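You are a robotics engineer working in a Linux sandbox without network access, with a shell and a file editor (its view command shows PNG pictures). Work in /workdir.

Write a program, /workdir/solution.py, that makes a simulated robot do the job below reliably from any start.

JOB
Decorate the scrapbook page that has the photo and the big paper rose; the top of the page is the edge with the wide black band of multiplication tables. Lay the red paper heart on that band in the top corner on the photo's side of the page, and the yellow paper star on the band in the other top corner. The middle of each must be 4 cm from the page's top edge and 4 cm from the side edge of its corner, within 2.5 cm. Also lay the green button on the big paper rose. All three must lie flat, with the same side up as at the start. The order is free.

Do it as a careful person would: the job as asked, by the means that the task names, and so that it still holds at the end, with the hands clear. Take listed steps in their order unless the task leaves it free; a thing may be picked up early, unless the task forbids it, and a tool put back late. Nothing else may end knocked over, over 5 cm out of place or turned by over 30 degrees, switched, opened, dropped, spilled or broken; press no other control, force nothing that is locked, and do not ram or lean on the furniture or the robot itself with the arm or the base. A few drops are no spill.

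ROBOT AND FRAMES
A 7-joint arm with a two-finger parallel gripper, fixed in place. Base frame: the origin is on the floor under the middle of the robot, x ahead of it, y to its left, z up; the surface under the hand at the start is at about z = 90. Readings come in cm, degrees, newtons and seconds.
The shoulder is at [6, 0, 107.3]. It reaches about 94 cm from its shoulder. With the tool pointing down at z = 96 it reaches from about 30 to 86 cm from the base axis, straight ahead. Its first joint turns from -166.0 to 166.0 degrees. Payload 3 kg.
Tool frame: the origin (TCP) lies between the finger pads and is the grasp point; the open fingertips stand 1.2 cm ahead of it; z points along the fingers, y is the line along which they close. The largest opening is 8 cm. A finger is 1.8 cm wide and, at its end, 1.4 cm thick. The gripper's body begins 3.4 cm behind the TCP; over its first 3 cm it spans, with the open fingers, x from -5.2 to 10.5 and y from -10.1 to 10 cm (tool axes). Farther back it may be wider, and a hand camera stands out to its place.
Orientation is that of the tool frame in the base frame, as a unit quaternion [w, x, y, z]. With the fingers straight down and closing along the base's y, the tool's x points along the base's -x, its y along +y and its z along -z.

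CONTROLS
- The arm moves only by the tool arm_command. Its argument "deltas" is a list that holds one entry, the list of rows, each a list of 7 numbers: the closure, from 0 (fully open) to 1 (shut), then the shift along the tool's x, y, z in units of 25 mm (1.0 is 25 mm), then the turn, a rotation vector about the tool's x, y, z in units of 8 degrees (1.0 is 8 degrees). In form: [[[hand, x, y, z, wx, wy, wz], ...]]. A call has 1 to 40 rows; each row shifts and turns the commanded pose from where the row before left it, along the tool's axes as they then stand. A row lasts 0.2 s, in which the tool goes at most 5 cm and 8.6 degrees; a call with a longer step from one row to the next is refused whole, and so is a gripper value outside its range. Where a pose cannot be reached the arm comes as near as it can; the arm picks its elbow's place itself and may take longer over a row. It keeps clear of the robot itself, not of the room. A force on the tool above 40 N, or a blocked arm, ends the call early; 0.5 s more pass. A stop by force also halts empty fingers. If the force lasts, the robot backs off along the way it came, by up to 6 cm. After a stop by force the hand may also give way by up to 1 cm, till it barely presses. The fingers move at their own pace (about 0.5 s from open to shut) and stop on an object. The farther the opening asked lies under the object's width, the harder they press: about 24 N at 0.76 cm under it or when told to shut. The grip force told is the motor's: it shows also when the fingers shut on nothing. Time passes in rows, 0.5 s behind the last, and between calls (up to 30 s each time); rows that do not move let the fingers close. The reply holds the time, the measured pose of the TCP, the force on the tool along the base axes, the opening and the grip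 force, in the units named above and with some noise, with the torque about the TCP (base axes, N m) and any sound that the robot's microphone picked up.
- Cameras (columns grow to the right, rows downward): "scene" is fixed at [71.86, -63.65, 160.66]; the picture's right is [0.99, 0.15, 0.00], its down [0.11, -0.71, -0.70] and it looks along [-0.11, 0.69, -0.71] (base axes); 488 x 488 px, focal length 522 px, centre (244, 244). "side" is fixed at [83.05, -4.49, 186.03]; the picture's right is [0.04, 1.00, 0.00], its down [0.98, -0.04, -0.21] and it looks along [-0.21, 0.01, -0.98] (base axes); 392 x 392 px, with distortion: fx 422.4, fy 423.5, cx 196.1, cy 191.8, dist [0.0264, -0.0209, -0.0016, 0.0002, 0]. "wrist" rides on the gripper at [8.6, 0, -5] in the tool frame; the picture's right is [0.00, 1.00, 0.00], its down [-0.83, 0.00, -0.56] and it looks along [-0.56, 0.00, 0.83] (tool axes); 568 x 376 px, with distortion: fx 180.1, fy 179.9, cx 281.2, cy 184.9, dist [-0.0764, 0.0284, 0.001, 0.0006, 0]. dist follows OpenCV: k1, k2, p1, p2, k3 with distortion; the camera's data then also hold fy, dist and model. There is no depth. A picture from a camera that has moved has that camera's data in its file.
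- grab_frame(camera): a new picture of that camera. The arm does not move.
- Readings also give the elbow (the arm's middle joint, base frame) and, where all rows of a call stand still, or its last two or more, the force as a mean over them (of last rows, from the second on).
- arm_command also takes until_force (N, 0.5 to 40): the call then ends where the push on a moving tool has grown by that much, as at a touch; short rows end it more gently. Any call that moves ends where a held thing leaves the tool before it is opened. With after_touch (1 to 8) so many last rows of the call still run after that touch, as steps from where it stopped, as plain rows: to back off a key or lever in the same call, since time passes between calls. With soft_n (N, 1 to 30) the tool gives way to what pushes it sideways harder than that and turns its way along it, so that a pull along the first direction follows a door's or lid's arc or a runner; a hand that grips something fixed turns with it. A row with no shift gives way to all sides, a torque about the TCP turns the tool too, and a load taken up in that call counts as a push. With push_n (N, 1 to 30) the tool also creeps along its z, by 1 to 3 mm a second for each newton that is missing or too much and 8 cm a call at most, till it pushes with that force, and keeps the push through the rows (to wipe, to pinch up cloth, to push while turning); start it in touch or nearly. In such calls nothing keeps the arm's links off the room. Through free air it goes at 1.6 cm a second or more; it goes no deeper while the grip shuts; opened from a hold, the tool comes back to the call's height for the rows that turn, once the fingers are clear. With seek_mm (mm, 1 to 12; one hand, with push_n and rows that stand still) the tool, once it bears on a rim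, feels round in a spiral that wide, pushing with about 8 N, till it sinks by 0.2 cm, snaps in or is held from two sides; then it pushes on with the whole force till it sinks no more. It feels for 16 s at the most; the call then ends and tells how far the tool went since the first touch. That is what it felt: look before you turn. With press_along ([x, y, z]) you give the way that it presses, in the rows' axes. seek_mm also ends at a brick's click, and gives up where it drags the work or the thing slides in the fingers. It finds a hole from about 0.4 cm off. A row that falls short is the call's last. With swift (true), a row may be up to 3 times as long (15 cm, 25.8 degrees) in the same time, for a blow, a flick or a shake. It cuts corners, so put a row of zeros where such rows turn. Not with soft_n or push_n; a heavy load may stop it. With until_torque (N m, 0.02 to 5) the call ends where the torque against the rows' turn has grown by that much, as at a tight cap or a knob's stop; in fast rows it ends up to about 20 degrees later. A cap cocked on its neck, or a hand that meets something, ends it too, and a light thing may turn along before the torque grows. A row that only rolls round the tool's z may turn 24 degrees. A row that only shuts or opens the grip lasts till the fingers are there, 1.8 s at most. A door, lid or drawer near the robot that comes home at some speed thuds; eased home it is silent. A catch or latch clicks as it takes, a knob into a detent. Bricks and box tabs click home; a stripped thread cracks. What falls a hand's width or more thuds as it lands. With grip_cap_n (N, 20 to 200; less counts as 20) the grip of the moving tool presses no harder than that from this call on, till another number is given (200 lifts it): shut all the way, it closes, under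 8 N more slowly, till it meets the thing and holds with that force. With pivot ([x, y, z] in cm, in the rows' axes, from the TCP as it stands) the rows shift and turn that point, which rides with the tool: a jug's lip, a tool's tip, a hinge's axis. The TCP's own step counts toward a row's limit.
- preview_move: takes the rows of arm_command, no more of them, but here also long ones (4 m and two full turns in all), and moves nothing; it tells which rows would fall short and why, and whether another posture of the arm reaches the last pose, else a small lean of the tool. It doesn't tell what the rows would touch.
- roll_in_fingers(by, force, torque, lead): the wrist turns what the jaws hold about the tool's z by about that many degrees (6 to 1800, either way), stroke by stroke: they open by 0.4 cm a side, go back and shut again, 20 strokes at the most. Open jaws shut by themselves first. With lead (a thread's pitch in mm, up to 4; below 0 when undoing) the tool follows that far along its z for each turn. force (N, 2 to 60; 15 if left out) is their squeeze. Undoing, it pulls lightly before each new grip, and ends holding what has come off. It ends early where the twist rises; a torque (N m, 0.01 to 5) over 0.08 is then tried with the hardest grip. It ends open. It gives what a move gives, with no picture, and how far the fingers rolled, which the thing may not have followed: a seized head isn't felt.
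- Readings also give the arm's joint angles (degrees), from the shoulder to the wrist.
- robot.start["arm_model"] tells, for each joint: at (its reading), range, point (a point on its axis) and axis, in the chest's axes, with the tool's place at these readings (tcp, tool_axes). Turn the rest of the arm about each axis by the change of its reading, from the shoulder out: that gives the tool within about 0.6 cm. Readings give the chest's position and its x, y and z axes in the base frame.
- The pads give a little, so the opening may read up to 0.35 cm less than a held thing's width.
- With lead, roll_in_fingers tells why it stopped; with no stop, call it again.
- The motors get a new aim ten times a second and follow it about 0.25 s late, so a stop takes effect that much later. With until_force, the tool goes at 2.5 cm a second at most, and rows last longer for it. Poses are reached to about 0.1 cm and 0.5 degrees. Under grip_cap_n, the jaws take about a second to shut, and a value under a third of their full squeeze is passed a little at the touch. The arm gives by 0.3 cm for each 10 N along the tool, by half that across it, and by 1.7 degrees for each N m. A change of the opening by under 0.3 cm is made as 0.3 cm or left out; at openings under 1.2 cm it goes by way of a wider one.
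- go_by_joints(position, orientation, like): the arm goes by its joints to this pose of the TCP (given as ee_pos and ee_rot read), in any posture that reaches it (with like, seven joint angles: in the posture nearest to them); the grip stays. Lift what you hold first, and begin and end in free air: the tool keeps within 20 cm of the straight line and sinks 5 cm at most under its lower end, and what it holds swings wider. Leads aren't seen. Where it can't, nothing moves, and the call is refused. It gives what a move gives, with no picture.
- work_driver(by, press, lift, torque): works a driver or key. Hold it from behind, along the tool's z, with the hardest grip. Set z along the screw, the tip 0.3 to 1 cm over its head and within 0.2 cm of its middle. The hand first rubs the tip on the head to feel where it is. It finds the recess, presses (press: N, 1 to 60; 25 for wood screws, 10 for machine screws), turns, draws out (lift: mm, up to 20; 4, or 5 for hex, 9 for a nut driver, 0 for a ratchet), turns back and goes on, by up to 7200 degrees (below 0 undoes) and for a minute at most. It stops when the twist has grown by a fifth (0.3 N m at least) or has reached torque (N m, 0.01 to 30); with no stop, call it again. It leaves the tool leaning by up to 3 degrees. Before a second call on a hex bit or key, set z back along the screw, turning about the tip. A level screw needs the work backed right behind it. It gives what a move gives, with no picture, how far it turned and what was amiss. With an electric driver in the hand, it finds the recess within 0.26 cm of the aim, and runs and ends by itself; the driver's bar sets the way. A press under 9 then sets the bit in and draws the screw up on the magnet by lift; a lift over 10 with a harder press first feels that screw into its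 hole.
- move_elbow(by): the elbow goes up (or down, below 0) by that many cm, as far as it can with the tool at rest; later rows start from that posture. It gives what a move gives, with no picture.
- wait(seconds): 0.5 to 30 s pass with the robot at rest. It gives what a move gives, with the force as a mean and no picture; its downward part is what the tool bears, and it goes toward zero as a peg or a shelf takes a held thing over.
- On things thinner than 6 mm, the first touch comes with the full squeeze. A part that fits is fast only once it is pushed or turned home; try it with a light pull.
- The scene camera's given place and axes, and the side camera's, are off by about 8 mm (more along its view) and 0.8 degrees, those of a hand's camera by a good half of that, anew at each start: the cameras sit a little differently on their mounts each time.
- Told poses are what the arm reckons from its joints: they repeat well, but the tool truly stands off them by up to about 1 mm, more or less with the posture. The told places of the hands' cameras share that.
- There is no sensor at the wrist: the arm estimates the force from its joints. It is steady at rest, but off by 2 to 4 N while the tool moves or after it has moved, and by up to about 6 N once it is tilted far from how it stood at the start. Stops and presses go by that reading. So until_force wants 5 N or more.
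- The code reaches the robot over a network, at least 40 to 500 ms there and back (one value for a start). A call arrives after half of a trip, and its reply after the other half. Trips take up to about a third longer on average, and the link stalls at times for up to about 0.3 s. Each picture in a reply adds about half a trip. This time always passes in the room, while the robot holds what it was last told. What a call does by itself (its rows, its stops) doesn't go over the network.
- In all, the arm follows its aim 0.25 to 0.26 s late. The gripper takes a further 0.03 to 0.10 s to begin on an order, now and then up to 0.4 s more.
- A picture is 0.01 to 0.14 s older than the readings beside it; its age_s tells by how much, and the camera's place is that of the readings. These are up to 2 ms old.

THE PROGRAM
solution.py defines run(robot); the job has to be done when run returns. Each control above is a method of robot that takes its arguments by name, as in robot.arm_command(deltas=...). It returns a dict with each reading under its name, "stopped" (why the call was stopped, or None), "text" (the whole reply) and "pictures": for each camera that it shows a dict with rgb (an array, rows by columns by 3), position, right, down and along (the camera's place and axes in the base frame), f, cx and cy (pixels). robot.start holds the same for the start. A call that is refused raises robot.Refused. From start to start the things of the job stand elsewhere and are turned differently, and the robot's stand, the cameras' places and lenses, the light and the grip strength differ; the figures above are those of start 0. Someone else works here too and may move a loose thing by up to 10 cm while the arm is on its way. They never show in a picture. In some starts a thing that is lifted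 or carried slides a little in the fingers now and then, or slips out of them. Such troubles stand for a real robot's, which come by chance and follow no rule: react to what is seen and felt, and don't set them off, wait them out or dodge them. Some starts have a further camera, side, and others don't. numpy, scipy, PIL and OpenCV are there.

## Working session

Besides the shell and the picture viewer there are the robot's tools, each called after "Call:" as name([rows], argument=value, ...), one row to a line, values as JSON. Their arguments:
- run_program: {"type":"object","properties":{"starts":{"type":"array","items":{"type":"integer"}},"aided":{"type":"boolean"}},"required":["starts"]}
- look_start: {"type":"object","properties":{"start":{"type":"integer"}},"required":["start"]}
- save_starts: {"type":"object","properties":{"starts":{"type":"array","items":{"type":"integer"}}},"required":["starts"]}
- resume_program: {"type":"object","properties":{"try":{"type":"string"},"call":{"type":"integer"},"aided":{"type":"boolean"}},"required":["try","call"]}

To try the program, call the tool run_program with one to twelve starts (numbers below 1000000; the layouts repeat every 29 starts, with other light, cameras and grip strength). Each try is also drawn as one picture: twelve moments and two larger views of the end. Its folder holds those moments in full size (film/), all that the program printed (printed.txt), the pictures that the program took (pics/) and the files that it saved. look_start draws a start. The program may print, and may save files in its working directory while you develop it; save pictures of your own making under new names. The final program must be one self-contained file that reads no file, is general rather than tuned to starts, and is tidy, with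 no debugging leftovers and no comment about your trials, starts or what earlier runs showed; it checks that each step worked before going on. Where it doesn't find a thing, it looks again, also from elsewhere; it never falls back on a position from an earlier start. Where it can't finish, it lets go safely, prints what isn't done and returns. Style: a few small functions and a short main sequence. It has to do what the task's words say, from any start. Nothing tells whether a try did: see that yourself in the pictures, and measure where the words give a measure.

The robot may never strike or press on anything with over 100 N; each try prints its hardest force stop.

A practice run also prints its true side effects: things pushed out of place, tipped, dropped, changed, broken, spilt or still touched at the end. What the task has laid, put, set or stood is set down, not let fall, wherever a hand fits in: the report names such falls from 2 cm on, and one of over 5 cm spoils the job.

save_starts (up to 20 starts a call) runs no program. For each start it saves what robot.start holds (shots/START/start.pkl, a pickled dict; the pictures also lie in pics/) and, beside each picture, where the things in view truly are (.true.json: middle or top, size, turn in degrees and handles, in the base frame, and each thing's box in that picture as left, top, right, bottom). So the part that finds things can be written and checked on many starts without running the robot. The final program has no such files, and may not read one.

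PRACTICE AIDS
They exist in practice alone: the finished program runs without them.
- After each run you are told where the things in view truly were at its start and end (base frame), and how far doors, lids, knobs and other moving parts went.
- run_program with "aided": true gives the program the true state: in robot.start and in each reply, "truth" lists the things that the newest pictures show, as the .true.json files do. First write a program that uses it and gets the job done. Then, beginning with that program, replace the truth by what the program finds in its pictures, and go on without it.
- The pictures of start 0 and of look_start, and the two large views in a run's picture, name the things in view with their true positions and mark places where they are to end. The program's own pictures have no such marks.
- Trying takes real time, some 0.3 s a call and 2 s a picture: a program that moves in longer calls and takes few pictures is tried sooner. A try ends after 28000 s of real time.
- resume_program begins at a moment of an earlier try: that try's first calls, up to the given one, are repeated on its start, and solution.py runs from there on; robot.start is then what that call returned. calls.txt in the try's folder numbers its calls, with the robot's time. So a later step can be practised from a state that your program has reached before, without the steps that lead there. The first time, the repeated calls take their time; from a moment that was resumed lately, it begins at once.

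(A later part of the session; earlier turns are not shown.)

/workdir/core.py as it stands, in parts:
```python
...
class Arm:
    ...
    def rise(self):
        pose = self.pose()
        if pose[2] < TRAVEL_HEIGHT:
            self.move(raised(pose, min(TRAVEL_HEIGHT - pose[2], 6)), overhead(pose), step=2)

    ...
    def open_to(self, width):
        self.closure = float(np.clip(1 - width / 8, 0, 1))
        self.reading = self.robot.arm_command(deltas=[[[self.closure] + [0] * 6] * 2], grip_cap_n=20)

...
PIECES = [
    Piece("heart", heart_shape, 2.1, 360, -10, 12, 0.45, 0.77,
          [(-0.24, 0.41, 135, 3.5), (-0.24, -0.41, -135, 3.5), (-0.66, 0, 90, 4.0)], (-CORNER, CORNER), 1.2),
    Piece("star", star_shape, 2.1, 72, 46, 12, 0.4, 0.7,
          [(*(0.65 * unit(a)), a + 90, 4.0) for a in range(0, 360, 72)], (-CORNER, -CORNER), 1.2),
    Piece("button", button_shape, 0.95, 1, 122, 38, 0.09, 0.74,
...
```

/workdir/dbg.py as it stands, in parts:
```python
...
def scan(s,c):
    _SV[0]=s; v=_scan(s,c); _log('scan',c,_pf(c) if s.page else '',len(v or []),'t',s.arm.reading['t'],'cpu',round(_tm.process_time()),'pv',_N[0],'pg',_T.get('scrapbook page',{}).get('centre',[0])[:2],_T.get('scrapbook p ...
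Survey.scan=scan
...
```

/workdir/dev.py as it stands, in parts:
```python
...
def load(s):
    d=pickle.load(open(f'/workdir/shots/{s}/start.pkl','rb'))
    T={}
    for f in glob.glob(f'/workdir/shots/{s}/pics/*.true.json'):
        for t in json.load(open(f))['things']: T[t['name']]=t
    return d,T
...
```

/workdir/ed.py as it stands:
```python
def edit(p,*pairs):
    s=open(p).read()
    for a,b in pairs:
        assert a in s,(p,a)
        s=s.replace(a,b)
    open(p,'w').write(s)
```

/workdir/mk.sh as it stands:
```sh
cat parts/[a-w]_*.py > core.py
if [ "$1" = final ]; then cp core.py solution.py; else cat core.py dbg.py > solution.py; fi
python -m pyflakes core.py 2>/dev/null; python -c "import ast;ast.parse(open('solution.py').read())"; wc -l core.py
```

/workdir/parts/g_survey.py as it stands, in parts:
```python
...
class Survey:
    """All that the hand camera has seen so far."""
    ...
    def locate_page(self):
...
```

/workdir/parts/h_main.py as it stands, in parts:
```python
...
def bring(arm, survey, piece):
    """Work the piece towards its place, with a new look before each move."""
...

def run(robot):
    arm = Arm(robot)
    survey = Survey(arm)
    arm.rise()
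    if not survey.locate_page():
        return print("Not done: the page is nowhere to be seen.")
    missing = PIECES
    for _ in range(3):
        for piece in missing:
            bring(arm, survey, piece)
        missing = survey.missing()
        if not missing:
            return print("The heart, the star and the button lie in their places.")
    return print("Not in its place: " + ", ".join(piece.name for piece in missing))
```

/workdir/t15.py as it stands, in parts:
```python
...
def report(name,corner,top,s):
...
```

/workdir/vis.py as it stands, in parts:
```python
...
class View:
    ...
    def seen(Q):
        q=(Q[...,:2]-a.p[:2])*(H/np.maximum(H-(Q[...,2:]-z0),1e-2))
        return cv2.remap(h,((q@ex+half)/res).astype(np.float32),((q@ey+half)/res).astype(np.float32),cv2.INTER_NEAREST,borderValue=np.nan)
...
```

Call:
run_program(starts=[2,10,12,14,15,45], aided=true)

```text
start 2: the program ran to its end; ended at 349 s after 289 calls; force stops 0; side effects: none; picture: runs/019_start2/film.png
truly, at the start (base frame, cm): paper heart middle [61.7, -14.2, 90.1], turned 176.0 degrees; scrapbook page middle [80.0, -5.0, 90.0], turned 90.0 degrees; paper star middle [60.0, 7.1, 90.1], turned -160.0 degrees; button middle [57.3, -15.0, 90.1], turned 16.0 degrees; paper rose middle [78.9, -7.2, 90.3], turned 90.0 degrees; hole punch lever middle [42.5, 20.1, 95.8], turned to -0.0 degrees (shut 0.0, open 16.0); tags drawer middle [41.0, 2.9, 97.0], slid to 0.0 (shut 0.0, open 7.5); hole punch middle [41.5, 20.0, 91.9], turned 95.0 degrees; water glass middle [40.0, 35.0, 94.6], turned 90.0 degrees; scraps drawer middle [41.0, 2.9, 92.0], slid to 0.0 (shut 0.0, open 7.5); gems drawer middle [41.0, -5.0, 97.0], slid to 0.0 (shut 0.0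, open 7.5); trim chest middle [40.3, -5.0, 95.2], turned 90.0 degrees; spares drawer middle [41.0, -5.0, 92.0], slid to 0.0 (shut 0.0, open 7.5); tiny paper scrap middle [56.7, 15.6, 90.0], turned 90.0 degrees; buttons drawer middle [41.0, -12.9, 97.0], slid to 0.0 (shut 0.0, open 7.5); large paper scrap middle [61.2, 22.8, 90.2], turned 90.0 degrees
truly, at the end (base frame, cm): paper heart middle [69.0, 5.9, 90.2], turned 178.0 degrees; scrapbook page middle [80.0, -4.9, 90.0], turned 90.0 degrees; paper star middle [69.0, -16.6, 90.2], turned -159.0 degrees; button middle [76.9, -6.5, 90.7], turned 16.0 degrees; paper rose middle [78.9, -7.1, 90.4], turned 90.0 degrees; park photo middle [84.8, -0.8, 90.1], turned 90.0 degrees; clear cap middle [69.4, 28.8, 100.2], turned 38.0 degrees; pearl mist pump middle [69.4, 28.8, 100.3], slid to -0.0 (shut 0.0, open 0.5); curved paper scrap middle [64.8, 18.0, 90.2], turned 90.0 degrees; border punch lever middle [77.8, 28.0, 93.5], turned to -0.0 degrees (shut 0.0, open 14.0); checked paper scrap middle [62.0, 17.9, 90.2], turned 90.0 degrees; pearl mist bottle middle [69.4, 28.8, 94.6], turned 38.0 degrees; ink blending tool middle [90.1, 26.0, 95.6], turned 76.0 degrees; border punch middle [77.8, 27.7, 91.2], turned 80.0 degrees; tiny paper scrap middle [56.7, 15.6, 90.0], turned 90.0 degrees; large paper scrap middle [61.2, 22.8, 90.2], turned 90.0 degrees
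truly, parts that move: hole punch lever turns from 0 (shut) to 16 (open) degrees: -0 at the start, -0 to -0 on the way, -0 at the end; tags drawer slides from 0 (shut) to 75 (open) mm: 0 at the start, 0 to 0 on the way, 0 at the end; scraps drawer slides from 0 (shut) to 75 (open) mm: 0 at the start, 0 to 0 on the way, 0 at the end; gems drawer slides from 0 (shut) to 75 (open) mm: 0 at the start, 0 to 0 on the way, 0 at the end; spares drawer slides from 0 (shut) to 75 (open) mm: 0 at the start, 0 to 0 on the way, 0 at the end; buttons drawer slides from 0 (shut) to 75 (open) mm: 0 at the start, 0 to 0 on the way, 0 at the end; studs drawer slides from 0 (shut) to 75 (open) mm: 0 at the start, 0 to 0 on the way, 0 at the end; pearl mist pump slides from 0 (shut) to 5 (open) mm: -0 at the start, -0 to -0 on the way, -0 at the end
Moving the heart: it slipped.
The heart, the star and the button lie in their places.

start 10: the program ran to its end; ended at 279 s after 196 calls; force stops 0; side effects: none; picture: runs/019_start10/film.png
truly, at the start (base frame, cm): paper heart middle [41.5, 35.2, 90.1], turned -60.0 degrees; scrapbook page middle [53.0, 53.0, 90.0], turned 135.0 degrees; paper star middle [23.8, 43.4, 90.1], turned 153.0 degrees; button middle [31.0, 39.7, 90.1], turned 110.0 degrees; paper rose middle [53.8, 50.7, 90.3], turned 135.0 degrees; tiny paper scrap middle [22.0, 51.1, 90.0], turned 135.0 degrees; checked paper scrap middle [24.1, 56.5, 90.2], turned 135.0 degrees; tags drawer middle [19.9, 31.0, 97.0], slid to 0.0 (shut 0.0, open 7.5); curved paper scrap middle [26.0, 58.5, 90.2], turned 135.0 degrees; clear cap middle [21.6, 69.4, 100.2], turned 83.0 degrees; pearl mist pump middle [21.6, 69.4, 100.3], slid to -0.0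 (shut 0.0, open 0.5); large paper scrap middle [20.1, 59.4, 90.2], turned 135.0 degrees; hole punch lever middle [8.8, 44.3, 95.8], turned to -0.0 degrees (shut 0.0, open 16.0); gems drawer middle [25.4, 25.4, 97.0], slid to 0.0 (shut 0.0, open 7.5); scraps drawer middle [19.9, 31.0, 92.0], slid to 0.0 (shut 0.0, open 7.5); trim chest middle [25.0, 25.0, 95.2], turned 135.0 degrees
truly, at the end (base frame, cm): paper heart middle [37.5, 52.9, 90.2], turned -61.0 degrees; scrapbook page middle [53.0, 53.0, 90.0], turned 135.0 degrees; paper star middle [53.1, 37.3, 90.2], turned 154.0 degrees; button middle [51.6, 49.8, 90.7], turned 109.0 degrees; paper rose middle [53.8, 50.7, 90.4], turned 135.0 degrees; park photo middle [53.5, 59.4, 90.1], turned 135.0 degrees; clear cap middle [21.6, 69.4, 100.2], turned 83.0 degrees; pearl mist pump middle [21.6, 69.4, 100.3], slid to -0.0 (shut 0.0, open 0.5); curved paper scrap middle [26.0, 58.5, 90.2], turned 135.0 degrees; border punch lever middle [28.2, 74.8, 93.5], turned to -0.0 degrees (shut 0.0, open 14.0); checked paper scrap middle [24.1, 56.5, 90.2], turned 135.0 degrees; pearl mist bottle middle [21.6, 69.4, 94.6], turned 83.0 degrees; ink blending tool middle [38.3, 82.1, 95.6], turned 121.0 degrees; border punch middle [28.3, 74.6, 91.2], turned 125.0 degrees; tiny paper scrap middle [22.0, 51.1, 90.0], turned 135.0 degrees; large paper scrap middle [20.1, 59.4, 90.2], turned 135.0 degrees
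truly, parts that move: tags drawer slides from 0 (shut) to 75 (open) mm: 0 at the start, 0 to 0 on the way, 0 at the end; pearl mist pump slides from 0 (shut) to 5 (open) mm: -0 at the start, -0 to -0 on the way, -0 at the end; hole punch lever turns from 0 (shut) to 16 (open) degrees: -0 at the start, -0 to -0 on the way, -0 at the end; gems drawer slides from 0 (shut) to 75 (open) mm: 0 at the start, 0 to 0 on the way, 0 at the end; scraps drawer slides from 0 (shut) to 75 (open) mm: 0 at the start, 0 to 0 on the way, 0 at the end; buttons drawer slides from 0 (shut) to 75 (open) mm: 0 at the start, 0 to 0 on the way, 0 at the end; studs drawer slides from 0 (shut) to 75 (open) mm: 0 at the start, 0 to 0 on the way, 0 at the end; spares drawer slides from 0 (shut) to 75 (open) mm: 0 at the start, 0 to 0 on the way, 0 at the end
The heart, the star and the button lie in their places.

start 12: the program ran to its end; ended at 452 s after 423 calls; force stops 0; side effects: none; picture: runs/019_start12/film.png
truly, at the start (base frame, cm): paper heart middle [45.3, 48.8, 90.1], turned 165.0 degrees; scrapbook page middle [60.1, 60.1, 90.0], turned 135.0 degrees; paper star middle [33.4, 54.1, 90.1], turned 88.0 degrees; button middle [35.6, 62.4, 90.1], turned -57.0 degrees; paper rose middle [60.9, 57.8, 90.3], turned 135.0 degrees; gems drawer middle [32.5, 32.5, 97.0], slid to 0.0 (shut 0.0, open 7.5); buttons drawer middle [38.1, 26.9, 97.0], slid to 0.0 (shut 0.0, open 7.5); trim chest middle [32.0, 32.0, 95.2], turned 135.0 degrees; tags drawer middle [26.9, 38.1, 97.0], slid to 0.0 (shut 0.0, open 7.5); spares drawer middle [32.5, 32.5, 92.0], slid to 0.0 (shut 0.0, open 7.5); studs drawer middle [38.1, 26.9, 92.0], slid to 0.0 (shut 0.0, open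 7.5); scraps drawer middle [26.9, 38.1, 92.0], slid to 0.0 (shut 0.0, open 7.5); tape runner middle [56.0, 30.2, 90.8], turned 57.0 degrees; hole punch lever middle [15.9, 51.4, 95.8], turned to -0.0 degrees (shut 0.0, open 16.0); hole punch middle [15.2, 50.6, 91.9], turned 140.0 degrees; tiny paper scrap middle [29.1, 58.2, 90.0], turned 135.0 degrees
truly, at the end (base frame, cm): paper heart middle [44.4, 60.1, 90.2], turned 163.0 degrees; scrapbook page middle [59.6, 59.7, 90.0], turned 135.0 degrees; paper star middle [60.0, 44.5, 90.2], turned 89.0 degrees; button middle [58.7, 56.8, 90.7], turned -57.0 degrees; paper rose middle [60.5, 57.5, 90.4], turned 135.0 degrees; park photo middle [60.0, 66.0, 90.1], turned 135.0 degrees; clear cap middle [28.7, 76.5, 100.2], turned 83.0 degrees; pearl mist pump middle [28.7, 76.5, 100.3], slid to -0.0 (shut 0.0, open 0.5); curved paper scrap middle [33.1, 65.6, 90.2], turned 135.0 degrees; border punch lever middle [35.3, 81.9, 93.5], turned to -0.0 degrees (shut 0.0, open 14.0); checked paper scrap middle [31.2, 63.6, 90.2], turned 135.0 degrees; pearl mist bottle middle [28.7, 76.5, 94.6], turned 83.0 degrees; ink blending tool middle [45.3, 89.2, 95.6], turned 121.0 degrees; border punch middle [35.4, 81.7, 91.2], turned 125.0 degrees; tiny paper scrap middle [29.1, 58.2, 90.0], turned 135.0 degrees; large paper scrap middle [27.2, 66.4, 90.2], turned 135.0 degrees
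truly, parts that move: gems drawer slides from 0 (shut) to 75 (open) mm: 0 at the start, 0 to 0 on the way, 0 at the end; buttons drawer slides from 0 (shut) to 75 (open) mm: 0 at the start, 0 to 0 on the way, 0 at the end; tags drawer slides from 0 (shut) to 75 (open) mm: 0 at the start, 0 to 0 on the way, 0 at the end; spares drawer slides from 0 (shut) to 75 (open) mm: 0 at the start, 0 to 0 on the way, 0 at the end; studs drawer slides from 0 (shut) to 75 (open) mm: 0 at the start, 0 to 0 on the way, 0 at the end; scraps drawer slides from 0 (shut) to 75 (open) mm: 0 at the start, 0 to 0 on the way, 0 at the end; hole punch lever turns from 0 (shut) to 16 (open) degrees: -0 at the start, -0 to -0 on the way, -0 at the end; pearl mist pump slides from 0 (shut) to 5 (open) mm: -0 at the start, -0 to -0 on the way, -0 at the end
Moving the star: it isn't seen where it lay.
The heart, the star and the button lie in their places.

start 14: the program ran to its end; ended at 361 s after 306 calls; force stops 0; side effects: none; picture: runs/019_start14/film.png
truly, at the start (base frame, cm): paper heart middle [37.0, -34.4, 90.1], turned 52.0 degrees; scrapbook page middle [49.5, -56.6, 90.0], turned 45.0 degrees; paper star middle [24.8, -45.2, 90.1], turned -165.0 degrees; button middle [41.6, -34.6, 90.1], turned 134.0 degrees; paper rose middle [47.2, -57.3, 90.3], turned 45.0 degrees; hole punch lever middle [40.7, -12.3, 95.8], turned to -0.0 degrees (shut 0.0, open 16.0); hole punch middle [40.0, -11.7, 91.9], turned 50.0 degrees; water glass middle [49.5, 0.0, 94.6], turned 45.0 degrees; tags drawer middle [27.5, -23.4, 97.0], slid to 0.0 (shut 0.0, open 7.5); scraps drawer middle [27.5, -23.4, 92.0], slid to 0.0 (shut 0.0, open 7.5); tiny paper scrap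 middle [47.6, -25.6, 90.0], turned 45.0 degrees; large paper scrap middle [55.8, -23.6, 90.2], turned 45.0 degrees; checked paper scrap middle [53.0, -27.6, 90.2], turned 45.0 degrees; lid of the black ink pad middle [63.0, -9.6, 91.3], turned 173.0 degrees; red checked paper scrap middle [59.8, -20.1, 90.2], turned 45.0 degrees; black ink pad middle [63.0, -9.6, 90.9], turned 173.0 degrees
truly, at the end (base frame, cm): paper heart middle [49.6, -40.7, 90.2], turned 45.0 degrees; scrapbook page middle [49.5, -56.6, 90.0], turned 45.0 degrees; paper star middle [33.7, -56.8, 90.2], turned -164.0 degrees; button middle [46.3, -55.2, 90.7], turned 134.0 degrees; paper rose middle [47.2, -57.3, 90.4], turned 45.0 degrees; park photo middle [55.8, -57.0, 90.1], turned 45.0 degrees; curved paper scrap middle [55.0, -29.6, 90.2], turned 45.0 degrees; ink blending tool middle [78.6, -41.8, 95.6], turned 31.0 degrees; checked paper scrap middle [53.0, -27.6, 90.2], turned 45.0 degrees; border punch lever middle [71.2, -31.7, 93.5], turned to -0.0 degrees (shut 0.0, open 14.0); clear cap middle [65.9, -25.2, 100.2], turned -7.0 degrees; pearl mist pump middle [65.9, -25.2, 100.3], slid to -0.0 (shut 0.0, open 0.5); brown ink pad middle [78.9, -42.4, 91.0], turned 32.0 degrees; lid of the brown ink pad middle [78.9, -42.4, 90.6], turned 32.0 degrees; tiny paper scrap middle [47.6, -25.6, 90.0], turned 45.0 degrees; border punch middle [71.1, -31.8, 91.2], turned 35.0 degrees
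truly, parts that move: hole punch lever turns from 0 (shut) to 16 (open) degrees: -0 at the start, -0 to -0 on the way, -0 at the end; tags drawer slides from 0 (shut) to 75 (open) mm: 0 at the start, 0 to 0 on the way, 0 at the end; scraps drawer slides from 0 (shut) to 75 (open) mm: 0 at the start, 0 to 0 on the way, 0 at the end; buttons drawer slides from 0 (shut) to 75 (open) mm: 0 at the start, 0 to 0 on the way, 0 at the end; gems drawer slides from 0 (shut) to 75 (open) mm: 0 at the start, 0 to 0 on the way, 0 at the end; studs drawer slides from 0 (shut) to 75 (open) mm: 0 at the start, 0 to 0 on the way, 0 at the end; spares drawer slides from 0 (shut) to 75 (open) mm: 0 at the start, 0 to 0 on the way, 0 at the end; pearl mist pump slides from 0 (shut) to 5 (open) mm: -0 at the start, -0 to -0 on the way, -0 at the end
Moving the button: it isn't seen where it lay.
The heart, the star and the button lie in their places.

start 15: the program ran to its end; ended at 273 s after 250 calls; force stops 0; side effects: none; picture: runs/019_start15/film.png
truly, at the start (base frame, cm): paper heart middle [49.0, 18.4, 90.1], turned -40.0 degrees; scrapbook page middle [49.5, 56.6, 90.0], turned 135.0 degrees; paper star middle [38.5, 43.3, 90.1], turned -102.0 degrees; button middle [30.2, 63.0, 90.1], turned 11.0 degrees; paper rose middle [50.3, 54.3, 90.3], turned 135.0 degrees; buttons drawer middle [27.5, 23.4, 97.0], slid to 0.0 (shut 0.0, open 7.5); tape runner middle [45.4, 26.6, 90.8], turned 57.0 degrees; studs drawer middle [27.5, 23.4, 92.0], slid to 0.0 (shut 0.0, open 7.5); script paper middle [58.2, 20.9, 92.3], its own corners [[64.9, 17.7, 92.4], [59.0, 28.2, 92.5], [51.6, 24.1, 92.1], [57.5, 13.6, 91.6]], 100% lying open; gems drawer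 middle [21.9, 29.0, 97.0], slid to 0.0 (shut 0.0, open 7.5); trim chest middle [21.4, 28.5, 95.2], turned 135.0 degrees; ruler middle [50.9, 1.4, 90.1], turned 138.0 degrees; spares drawer middle [21.9, 29.0, 92.0], slid to 0.0 (shut 0.0, open 7.5); tags drawer middle [16.3, 34.5, 97.0], slid to 0.0 (shut 0.0, open 7.5); label sheet middle [69.7, 24.1, 92.5], its own corners [[87.9, 18.2, 92.4], [70.3, 43.1, 92.5], [51.5, 29.9, 92.4], [69.1, 5.0, 92.2]], 100% lying open; scraps drawer middle [16.3, 34.5, 92.0], slid to 0.0 (shut 0.0, open 7.5)
truly, at the end (base frame, cm): paper heart middle [33.6, 56.3, 90.2], turned -68.0 degrees; scrapbook page middle [49.2, 56.5, 90.0], turned 135.0 degrees; paper star middle [49.7, 40.6, 90.2], turned -101.0 degrees; button middle [48.1, 53.2, 90.7], turned 11.0 degrees; paper rose middle [50.1, 54.2, 90.4], turned 135.0 degrees; park photo middle [49.7, 62.8, 90.1], turned 135.0 degrees; clear cap middle [18.1, 73.0, 100.2], turned 83.0 degrees; pearl mist pump middle [18.1, 73.0, 100.3], slid to -0.0 (shut 0.0, open 0.5); checked paper scrap middle [20.6, 60.1, 90.2], turned 135.0 degrees; border punch lever middle [24.6, 78.3, 93.5], turned to -0.0 degrees (shut 0.0, open 14.0); pearl mist bottle middle [18.1, 73.0, 94.6], turned 83.0 degrees; border punch middle [24.8, 78.1, 91.2], turned 125.0 degrees; ink blending tool middle [34.7, 85.7, 95.6], turned 121.0 degrees; large paper scrap middle [16.5, 62.9, 90.2], turned 135.0 degrees; brown ink pad middle [35.4, 85.9, 91.0], turned 122.0 degrees; lid of the brown ink pad middle [35.4, 85.9, 90.6], turned 122.0 degrees
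truly, parts that move: buttons drawer slides from 0 (shut) to 75 (open) mm: 0 at the start, 0 to 0 on the way, 0 at the end; studs drawer slides from 0 (shut) to 75 (open) mm: 0 at the start, 0 to 0 on the way, 0 at the end; gems drawer slides from 0 (shut) to 75 (open) mm: 0 at the start, 0 to 0 on the way, 0 at the end; spares drawer slides from 0 (shut) to 75 (open) mm: 0 at the start, 0 to 0 on the way, 0 at the end; tags drawer slides from 0 (shut) to 75 (open) mm: 0 at the start, 0 to 0 on the way, 0 at the end; scraps drawer slides from 0 (shut) to 75 (open) mm: 0 at the start, 0 to 0 on the way, 0 at the end; pearl mist pump slides from 0 (shut) to 5 (open) mm: -0 at the start, -0 to -0 on the way, -0 at the end; border punch lever turns from 0 (shut) to 14 (open) degrees: -0 at the start, -0 to -0 on the way, -0 at the end
The heart, the star and the button lie in their places.

start 45: the program ran to its end; ended at 488 s after 359 calls; force stops 0; side effects: none; picture: runs/019_start45/film.png
truly, at the start (base frame, cm): paper heart middle [55.3, -27.9, 90.1], turned -150.0 degrees; scrapbook page middle [85.0, 0.0, 90.0], turned 90.0 degrees; paper star middle [55.1, -2.2, 90.1], turned -149.0 degrees; button middle [65.7, 8.8, 90.1], turned -59.0 degrees; paper rose middle [83.9, -2.2, 90.3], turned 90.0 degrees; buttons drawer middle [46.0, -7.9, 97.0], slid to 0.0 (shut 0.0, open 7.5); gems drawer middle [46.0, 0.0, 97.0], slid to 0.0 (shut 0.0, open 7.5); trim chest middle [45.3, 0.0, 95.2], turned 90.0 degrees; tags drawer middle [46.0, 7.9, 97.0], slid to 0.0 (shut 0.0, open 7.5); studs drawer middle [46.0, -7.9, 92.0], slid to 0.0 (shut 0.0, open 7.5); spares drawer middle [46.0, 0.0, 92.0], slid to 0.0 (shut 0.0, open 7.5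); scraps drawer middle [46.0, 7.9, 92.0], slid to 0.0 (shut 0.0, open 7.5); tape runner middle [60.9, -18.2, 90.8], turned 12.0 degrees; hole punch lever middle [47.5, 25.1, 95.8], turned to -0.0 degrees (shut 0.0, open 16.0); script paper middle [65.9, -31.4, 92.3], its own corners [[68.4, -38.4, 92.4], [71.7, -26.8, 92.5], [63.5, -24.5, 92.1], [60.2, -36.0, 91.6]], 100% lying open; tiny paper scrap middle [61.7, 20.6, 90.0], turned 90.0 degrees
truly, at the end (base frame, cm): paper heart middle [74.0, 11.1, 90.2], turned -16.0 degrees; scrapbook page middle [85.0, 0.2, 90.0], turned 90.0 degrees; paper star middle [73.8, -11.3, 90.2], turned -150.0 degrees; button middle [81.7, -1.4, 90.7], turned -62.0 degrees; paper rose middle [83.9, -2.0, 90.4], turned 90.0 degrees; park photo middle [89.8, 4.3, 90.1], turned 90.0 degrees; clear cap middle [74.4, 33.8, 100.2], turned 38.0 degrees; pearl mist pump middle [74.4, 33.8, 100.3], slid to -0.0 (shut 0.0, open 0.5); curved paper scrap middle [69.8, 23.0, 90.2], turned 90.0 degrees; border punch lever middle [82.8, 33.0, 93.5], turned to -0.0 degrees (shut 0.0, open 14.0); checked paper scrap middle [67.0, 22.9, 90.2], turned 90.0 degrees; pearl mist bottle middle [74.4, 33.8, 94.6], turned 38.0 degrees; ink blending tool middle [95.1, 31.0, 95.6], turned 76.0 degrees; border punch middle [82.8, 32.7, 91.2], turned 80.0 degrees; tiny paper scrap middle [61.7, 20.6, 90.0], turned 90.0 degrees; large paper scrap middle [66.2, 27.8, 90.2], turned 90.0 degrees
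truly, parts that move: buttons drawer slides from 0 (shut) to 75 (open) mm: 0 at the start, 0 to 0 on the way, 0 at the end; gems drawer slides from 0 (shut) to 75 (open) mm: 0 at the start, 0 to 0 on the way, 0 at the end; tags drawer slides from 0 (shut) to 75 (open) mm: 0 at the start, 0 to 0 on the way, 0 at the end; studs drawer slides from 0 (shut) to 75 (open) mm: 0 at the start, 0 to 0 on the way, 0 at the end; spares drawer slides from 0 (shut) to 75 (open) mm: 0 at the start, 0 to 0 on the way, 0 at the end; scraps drawer slides from 0 (shut) to 75 (open) mm: 0 at the start, 0 to 0 on the way, 0 at the end; hole punch lever turns from 0 (shut) to 16 (open) degrees: -0 at the start, -0 to -0 on the way, -0 at the end; pearl mist pump slides from 0 (shut) to 5 (open) mm: -0 at the start, -0 to -0 on the way, -0 at the end
Moving the button: it slipped.
The heart, the star and the button lie in their places.
```

```bash
cd /workdir && grep -h "^scan" runs/019_start*/log.txt | awk '{for(i=1;i<=NF;i++) if($i=="t") print $(i-1)}' | sort | uniq -c; grep -c SHORT runs/019*/log.txt; grep -v "find\|  page" runs/019_start12/log.txt | cut -c1-190 | sed 's/  */ /g'
```

```text
     38 9
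runs/019_start10/log.txt:0
runs/019_start12/log.txt:0
runs/019_start14/log.txt:0
runs/019_start15/log.txt:0
runs/019_start2/log.txt:0
runs/019_start45/log.txt:0
scan [54.48 53.36] 9 t 37.1 cpu 4 pv 23 pg [60.1, 60.1] 135.0
scan [45.4 48.75] [-18.51 2.38] 9 t 66.0 cpu 20 pv 32 pg [60.1, 60.1] 135.0
 cmd 4 {'until_force': 10} 84.9 [45.71, 49.07, 97.27] w 4.68 0.0 F [1.0, 0.2, 1.1] elb 133.99 
 TRANSFER [-18.05 2.41 1.2 75.15 0. ] 3.5 clr 2.4 route 10 [-18.05 2.41 2.6 75.15 0. ] [-15.93 5.95 2.6 75.15 0. ] [-13.11 8.78 2.6 75.15 0. ] [-10.67 1
 cmd 6 {'until_force': 7} 88.1 [45.7, 49.06, 92.18] w 4.68 0.1 F [1.1, -0.2, 1.3] elb 132.6 
 cmd 12 {'until_force': 6} 91.0 [45.79, 49.03, 91.3] w 4.68 0.1 F [0.6, 0.0, 1.5] elb 132.39 stopped in row 11: the force on the tool changed by as much as was ask
 touch True [ 0.08 -0.07 0.1 0.04 -0.64]
 cmd 2 {'grip_cap_n': 20} 92.7 [45.78, 49.11, 91.34] w 3.41 20.4 F [0.5, 1.2, 0.9] elb 132.3 
 cmd 4 {} 94.2 [45.68, 49.02, 92.51] w 3.41 19.9 F [-0.1, 0.7, -0.6] elb 132.69 
 cmd 20 {'until_force': 12} 99.6 [44.79, 60.48, 92.68] w 3.41 19.6 F [-0.7, 0.8, 0.1] elb 126.6 
 cmd 1 {'until_force': 7} 100.5 [44.8, 60.51, 92.2] w 3.41 19.3 F [0.1, 0.0, 1.4] elb 126.3 
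 cmd 12 {'until_force': 6} 103.3 [44.77, 60.48, 91.38] w 3.41 20.1 F [-0.3, -0.1, 0.5] elb 126.19 stopped in row 10: the force on the tool changed by as much as was ask
 touch True [-0.02 0. 0.18 -0. -0.21]
 cmd 1 {} 104.2 [44.78, 60.52, 91.48] w 3.41 19.3 F [0.1, -0.6, -0.7] elb 126.11 
 cmd 2 {'grip_cap_n': 20} 105.5 [44.77, 60.52, 91.48] w 4.71 0.1 F [0.1, -0.4, -0.5] elb 126.11 
 -> None
scan [33.62 54.08] [-23.09 14.48] 9 t 131.6 cpu 30 pv 48 pg [59.5, 59.7] 135.0
 cmd 4 {'until_force': 10} 153.3 [34.14, 54.45, 97.13] w 5.2 0.1 F [1.6, 0.7, 1.8] elb 135.0 
scan [33.62 54.08] [-23.1 14.47] 9 t 182.0 cpu 43 pv 82 pg [59.5, 59.7] 135.0
scan [26.95 50.63] [-30.26 16.74] 9 t 210.8 cpu 51 pv 91 pg [59.5, 59.7] 135.0
 cmd 4 {'until_force': 10} 231.8 [27.26, 50.95, 97.45] w 5.23 0.1 F [-1.0, 0.0, -1.8] elb 134.3 
 TRANSFER [-29.82 16.7 1.47 -7.68 25. ] 4.0 clr 1.16 route 4 [-29.82 16.7 1.97 -7.68 25. ] [-28.76 16.35 1.97 -7.68 25. ] [-28.05 15.65 1.97 -7.68 25. ] [-27.69 1
 cmd 5 {'until_force': 7} 234.9 [27.23, 50.86, 92.57] w 5.23 0.0 F [-0.3, 0.7, 0.3] elb 133.0 
 cmd 13 {'until_force': 6} 237.9 [27.27, 50.95, 91.5] w 5.23 0.1 F [0.1, 0.5, 0.0] elb 132.79 stopped in row 11: the force on the tool changed by as much as was ask
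 touch True [-0.02 0.04 0.03 -0.11 -0.17]
 cmd 2 {'grip_cap_n': 20} 239.6 [27.27, 50.95, 91.51] w 3.87 21.4 F [0.2, 0.8, -0.5] elb 132.79 
 cmd 2 {} 240.6 [27.31, 50.83, 91.97] w 3.87 20.1 F [-0.6, 0.3, -1.8] elb 133.0 
 cmd 5 {'until_force': 12} 242.4 [29.82, 51.47, 92.01] w 3.87 20.7 F [-0.1, 0.7, -2.0] elb 132.0 
 cmd 1 {'until_force': 7} 243.3 [29.77, 51.44, 92.41] w 3.87 20.6 F [-0.9, 0.3, -3.3] elb 132.09 
 cmd 11 {'until_force': 6} 245.9 [29.79, 51.49, 91.47] w 3.87 20.6 F [0.1, 0.7, -2.2] elb 131.78 stopped in row 10: the force on the tool changed by as much as was ask
 touch True [-0.03 0.02 0. 0. 0. ]
 cmd 1 {} 246.8 [29.82, 51.53, 91.61] w 3.87 20.8 F [0.3, 0.7, -1.9] elb 131.78 
 cmd 2 {'grip_cap_n': 20} 248.1 [29.82, 51.52, 91.6] w 5.17 0.0 F [0.0, 0.7, -2.0] elb 131.78 
 -> None
scan [29.43 51.22] [-28.08 15.41] 9 t 273.8 cpu 62 pv 107 pg [59.5, 59.7] 135.0
 cmd 4 {'until_force': 10} 300.2 [29.95, 51.63, 97.18] w 5.24 0.2 F [0.4, 0.3, 0.4] elb 136.89 
 TRANSFER [-27.47 15.31 1.2 172.27 0. ] 4.0 clr 1.87 route 19 [-27.47 15.31 2.6 172.27 0. ] [-20.39 5.42 2.6 172.27 0. ] [-16.12 -7.3 2.6 172.27 0. ] [-10.51 -
 cmd 5 {'until_force': 7} 303.4 [29.95, 51.55, 92.18] w 5.24 0.0 F [0.6, 0.2, 0.7] elb 135.6 
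 cmd 12 {'until_force': 6} 306.0 [29.93, 51.57, 91.28] w 5.24 0.1 F [0.6, 0.6, 1.1] elb 135.39 stopped in row 10: the force on the tool changed by as much as was ask
 touch True [-0. -0.01 0.08 0.27 0.47]
 cmd 2 {'grip_cap_n': 20} 307.9 [29.99, 51.53, 91.25] w 3.86 20.7 F [0.8, 1.4, 0.0] elb 135.39 
 cmd 4 {} 309.4 [29.89, 51.57, 92.62] w 3.86 20.7 F [0.8, -0.1, -0.9] elb 135.69 
 cmd 40 {'until_force': 12} 321.5 [56.5, 43.7, 92.63] w 3.86 20.5 F [0.7, 0.2, -1.0] elb 130.58 
 cmd 8 {'until_force': 12} 324.3 [60.8, 44.92, 92.65] w 3.86 20.8 F [0.6, 0.2, 0.5] elb 127.61 
 cmd 1 {'until_force': 7} 325.2 [60.72, 44.94, 92.21] w 3.86 20.6 F [0.7, 0.4, 1.3] elb 127.41 
 cmd 12 {'until_force': 6} 327.9 [60.82, 44.87, 91.33] w 3.86 21.0 F [1.6, 0.6, 1.4] elb 127.21 stopped in row 10: the force on the tool changed by as much as was ask
 touch True [ 0.02 -0.05 0.13 0. 0.11]
 cmd 1 {} 328.8 [60.81, 44.87, 91.44] w 3.86 20.4 F [1.5, 0.1, 0.4] elb 127.21 
 cmd 2 {'grip_cap_n': 20} 330.1 [60.81, 44.87, 91.44] w 5.16 0.0 F [1.5, 0.2, 0.5] elb 127.21 
 -> None
scan [35.57 62.39] [-15.84 18.99] 9 t 380.0 cpu 74 pv 172 pg [59.6, 59.7] 135.0
 cmd 4 {'until_force': 10} 400.4 [35.69, 62.45, 97.24] w 3.06 0.1 F [0.7, -0.3, -0.1] elb 129.91 
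 TRANSFER [-15.83 19. 1.2 56.91 0. ] 1.9 clr 2.4 route 18 [-15.83 19. 2.6 56.91 0. ] [-13.69 8.4 2.6 56.91 0. ] [-8.73 3.46 2.6 56.91 0. ] [-3.3 -1.25 2
 cmd 6 {'until_force': 7} 404.0 [35.59, 62.44, 92.19] w 3.06 0.0 F [1.0, -0.4, -0.6] elb 128.5 
 cmd 12 {'until_force': 6} 406.8 [35.62, 62.45, 91.25] w 3.06 0.1 F [0.8, -0.6, 1.2] elb 128.19 stopped in row 11: the force on the tool changed by as much as was ask
 touch True [0.04 0.03 0.05 0.21 0.09]
 cmd 2 {'grip_cap_n': 20} 408.5 [35.61, 62.49, 91.26] w 1.76 20.7 F [0.7, 0.5, 0.7] elb 128.19 
 cmd 4 {} 409.9 [35.57, 62.44, 92.62] w 1.76 20.4 F [0.9, -0.5, 0.0] elb 128.6 
 cmd 40 {'until_force': 12} 420.9 [58.62, 56.83, 92.63] w 1.76 20.8 F [0.9, -0.6, 0.7] elb 119.79 
 cmd 1 {'until_force': 7} 421.8 [58.66, 56.91, 92.31] w 1.76 20.8 F [0.6, 0.4, 1.2] elb 119.59 
 cmd 13 {'until_force': 6} 423.9 [58.71, 56.85, 91.83] w 1.77 21.0 F [-0.1, 0.8, 2.1] elb 119.5 stopped in row 7: the force on the tool changed by as much as was aske
 touch True [ 0.09 0.02 0.63 -0. 0. ]
 cmd 1 {} 424.8 [58.71, 56.85, 91.9] w 1.77 21.2 F [0.4, 1.1, 1.2] elb 119.5 
 cmd 2 {'grip_cap_n': 20} 426.1 [58.72, 56.85, 91.91] w 3.07 0.0 F [0.4, 0.5, 1.3] elb 119.4 
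 -> None
scan [54.53 54.48] [-8. 0.] 9 t 451.9 cpu 84 pv 206 pg [59.6, 59.7] 135.0
```

```bash
cd /workdir && python - <<'E'
import json,glob
keys={}
for f in glob.glob('shots/*/pics/*.true.json')+glob.glob('runs/01[789]*/pics/*.true.json')[:4000]:
    d=json.load(open(f))
    d=d if isinstance(d,list) else d.get('things',d)
    for t in d:
        if isinstance(t,dict) and t['name'] in('button','paper heart','paper star'):
            keys.setdefault((t['name'],tuple(t)),(f,t))
for k,v in keys.items(): print(v)
E
ls runs/017_start19/ ; ls runs/017_start19/pics | head -4
```

```text
('shots/3/pics/000_wrist.true.json', {'name': 'paper heart', 'centre': [40.5, 33.1, 90.1], 'size': [3.7, 4.0, 0.3], 'yaw': -4.0, 'tilt': 0, 'foot_top_z': [90.0, 90.3], 'box': [362, 126, 384, 148]})
('shots/3/pics/000_wrist.true.json', {'name': 'paper star', 'centre': [38.2, 46.1, 90.1], 'size': [4.0, 3.8, 0.3], 'yaw': 146.0, 'tilt': 0, 'foot_top_z': [90.0, 90.3], 'box': [442, 111, 471, 138]})
('shots/3/pics/000_wrist.true.json', {'name': 'button', 'centre': [34.9, 43.3, 90.1], 'size': [1.9, 1.9, 0.3], 'yaw': 54.0, 'tilt': 0, 'foot_top_z': [90.0, 90.3], 'box': [440, 92, 458, 108]})
('shots/8/pics/000_wrist.true.json', {'name': 'paper heart', 'centre': [29.8, 45.2, 90.1], 'size': [3.7, 4.0, 0.3], 'yaw': 141.0, 'tilt': 0, 'foot_top_z': [90.0, 90.3]})
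('shots/8/pics/000_wrist.true.json', {'name': 'paper star', 'centre': [40.0, 34.2, 90.1], 'size': [4.0, 3.8, 0.3], 'yaw': 164.0, 'tilt': 0, 'foot_top_z': [90.0, 90.3]})
('shots/5/pics/000_wrist.true.json', {'name': 'button', 'centre': [24.4, 44.1, 90.1], 'size': [1.9, 1.9, 0.3], 'yaw': -161.0, 'tilt': 0, 'foot_top_z': [90.0, 90.3]})
calls.txt
dump.pkl
film
film.png
log.txt
pics
printed.txt
solution.py
000_scene.json
000_scene.png
000_side.json
000_side.png
```

```bash
cd /workdir && python - <<'E'
from ed import edit
edit('parts/h_main.py',
('''def run(robot):
    arm = Arm(robot)
    survey = Survey(arm)
    arm.rise()
    if not survey.locate_page():
        return print("Not done: the page is nowhere to be seen.")
    missing = PIECES
    for _ in range(3):
        for piece in missing:
            bring(arm, survey, piece)
        missing = survey.missing()
        if not missing:
            return print("The heart, the star and the button lie in their places.")
    return print("Not in its place: " + ", ".join(piece.name for piece in missing))
''','''def decorate(arm, survey):
    """Bring the pieces, look at the page again and mend what is amiss. Returns a report."""
    arm.rise()
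    if not survey.locate_page():
        return "Not done: the page is nowhere to be seen."
    missing = PIECES
    for _ in range(3):
        for piece in missing:
            bring(arm, survey, piece)
        missing = survey.missing()
        if not missing:
            return "The heart, the star and the button lie in their places."
    return "Not done. Not in its place: " + ", ".join(piece.name for piece in missing) + "."


def run(robot):
    arm = Arm(robot)
    try:
        print(decorate(arm, Survey(arm)))
    except robot.Refused as refusal:
        print(f"Not done: the robot refused a call ({refusal}).")
        arm.open_to(min(arm.reading["gripper_width"] + 1.2, 8))
        arm.rise()
'''))
edit('dbg.py',(""",'pg',_T.get""",""",'tilts',[(_T.get(n,{}).get('tilt'),_T.get(n,{}).get('foot_top_z',[0])[0]) for n in ('paper heart','paper star','button')],'pg',_T.get"""))
E
sh mk.sh
```

```text
849 core.py
```

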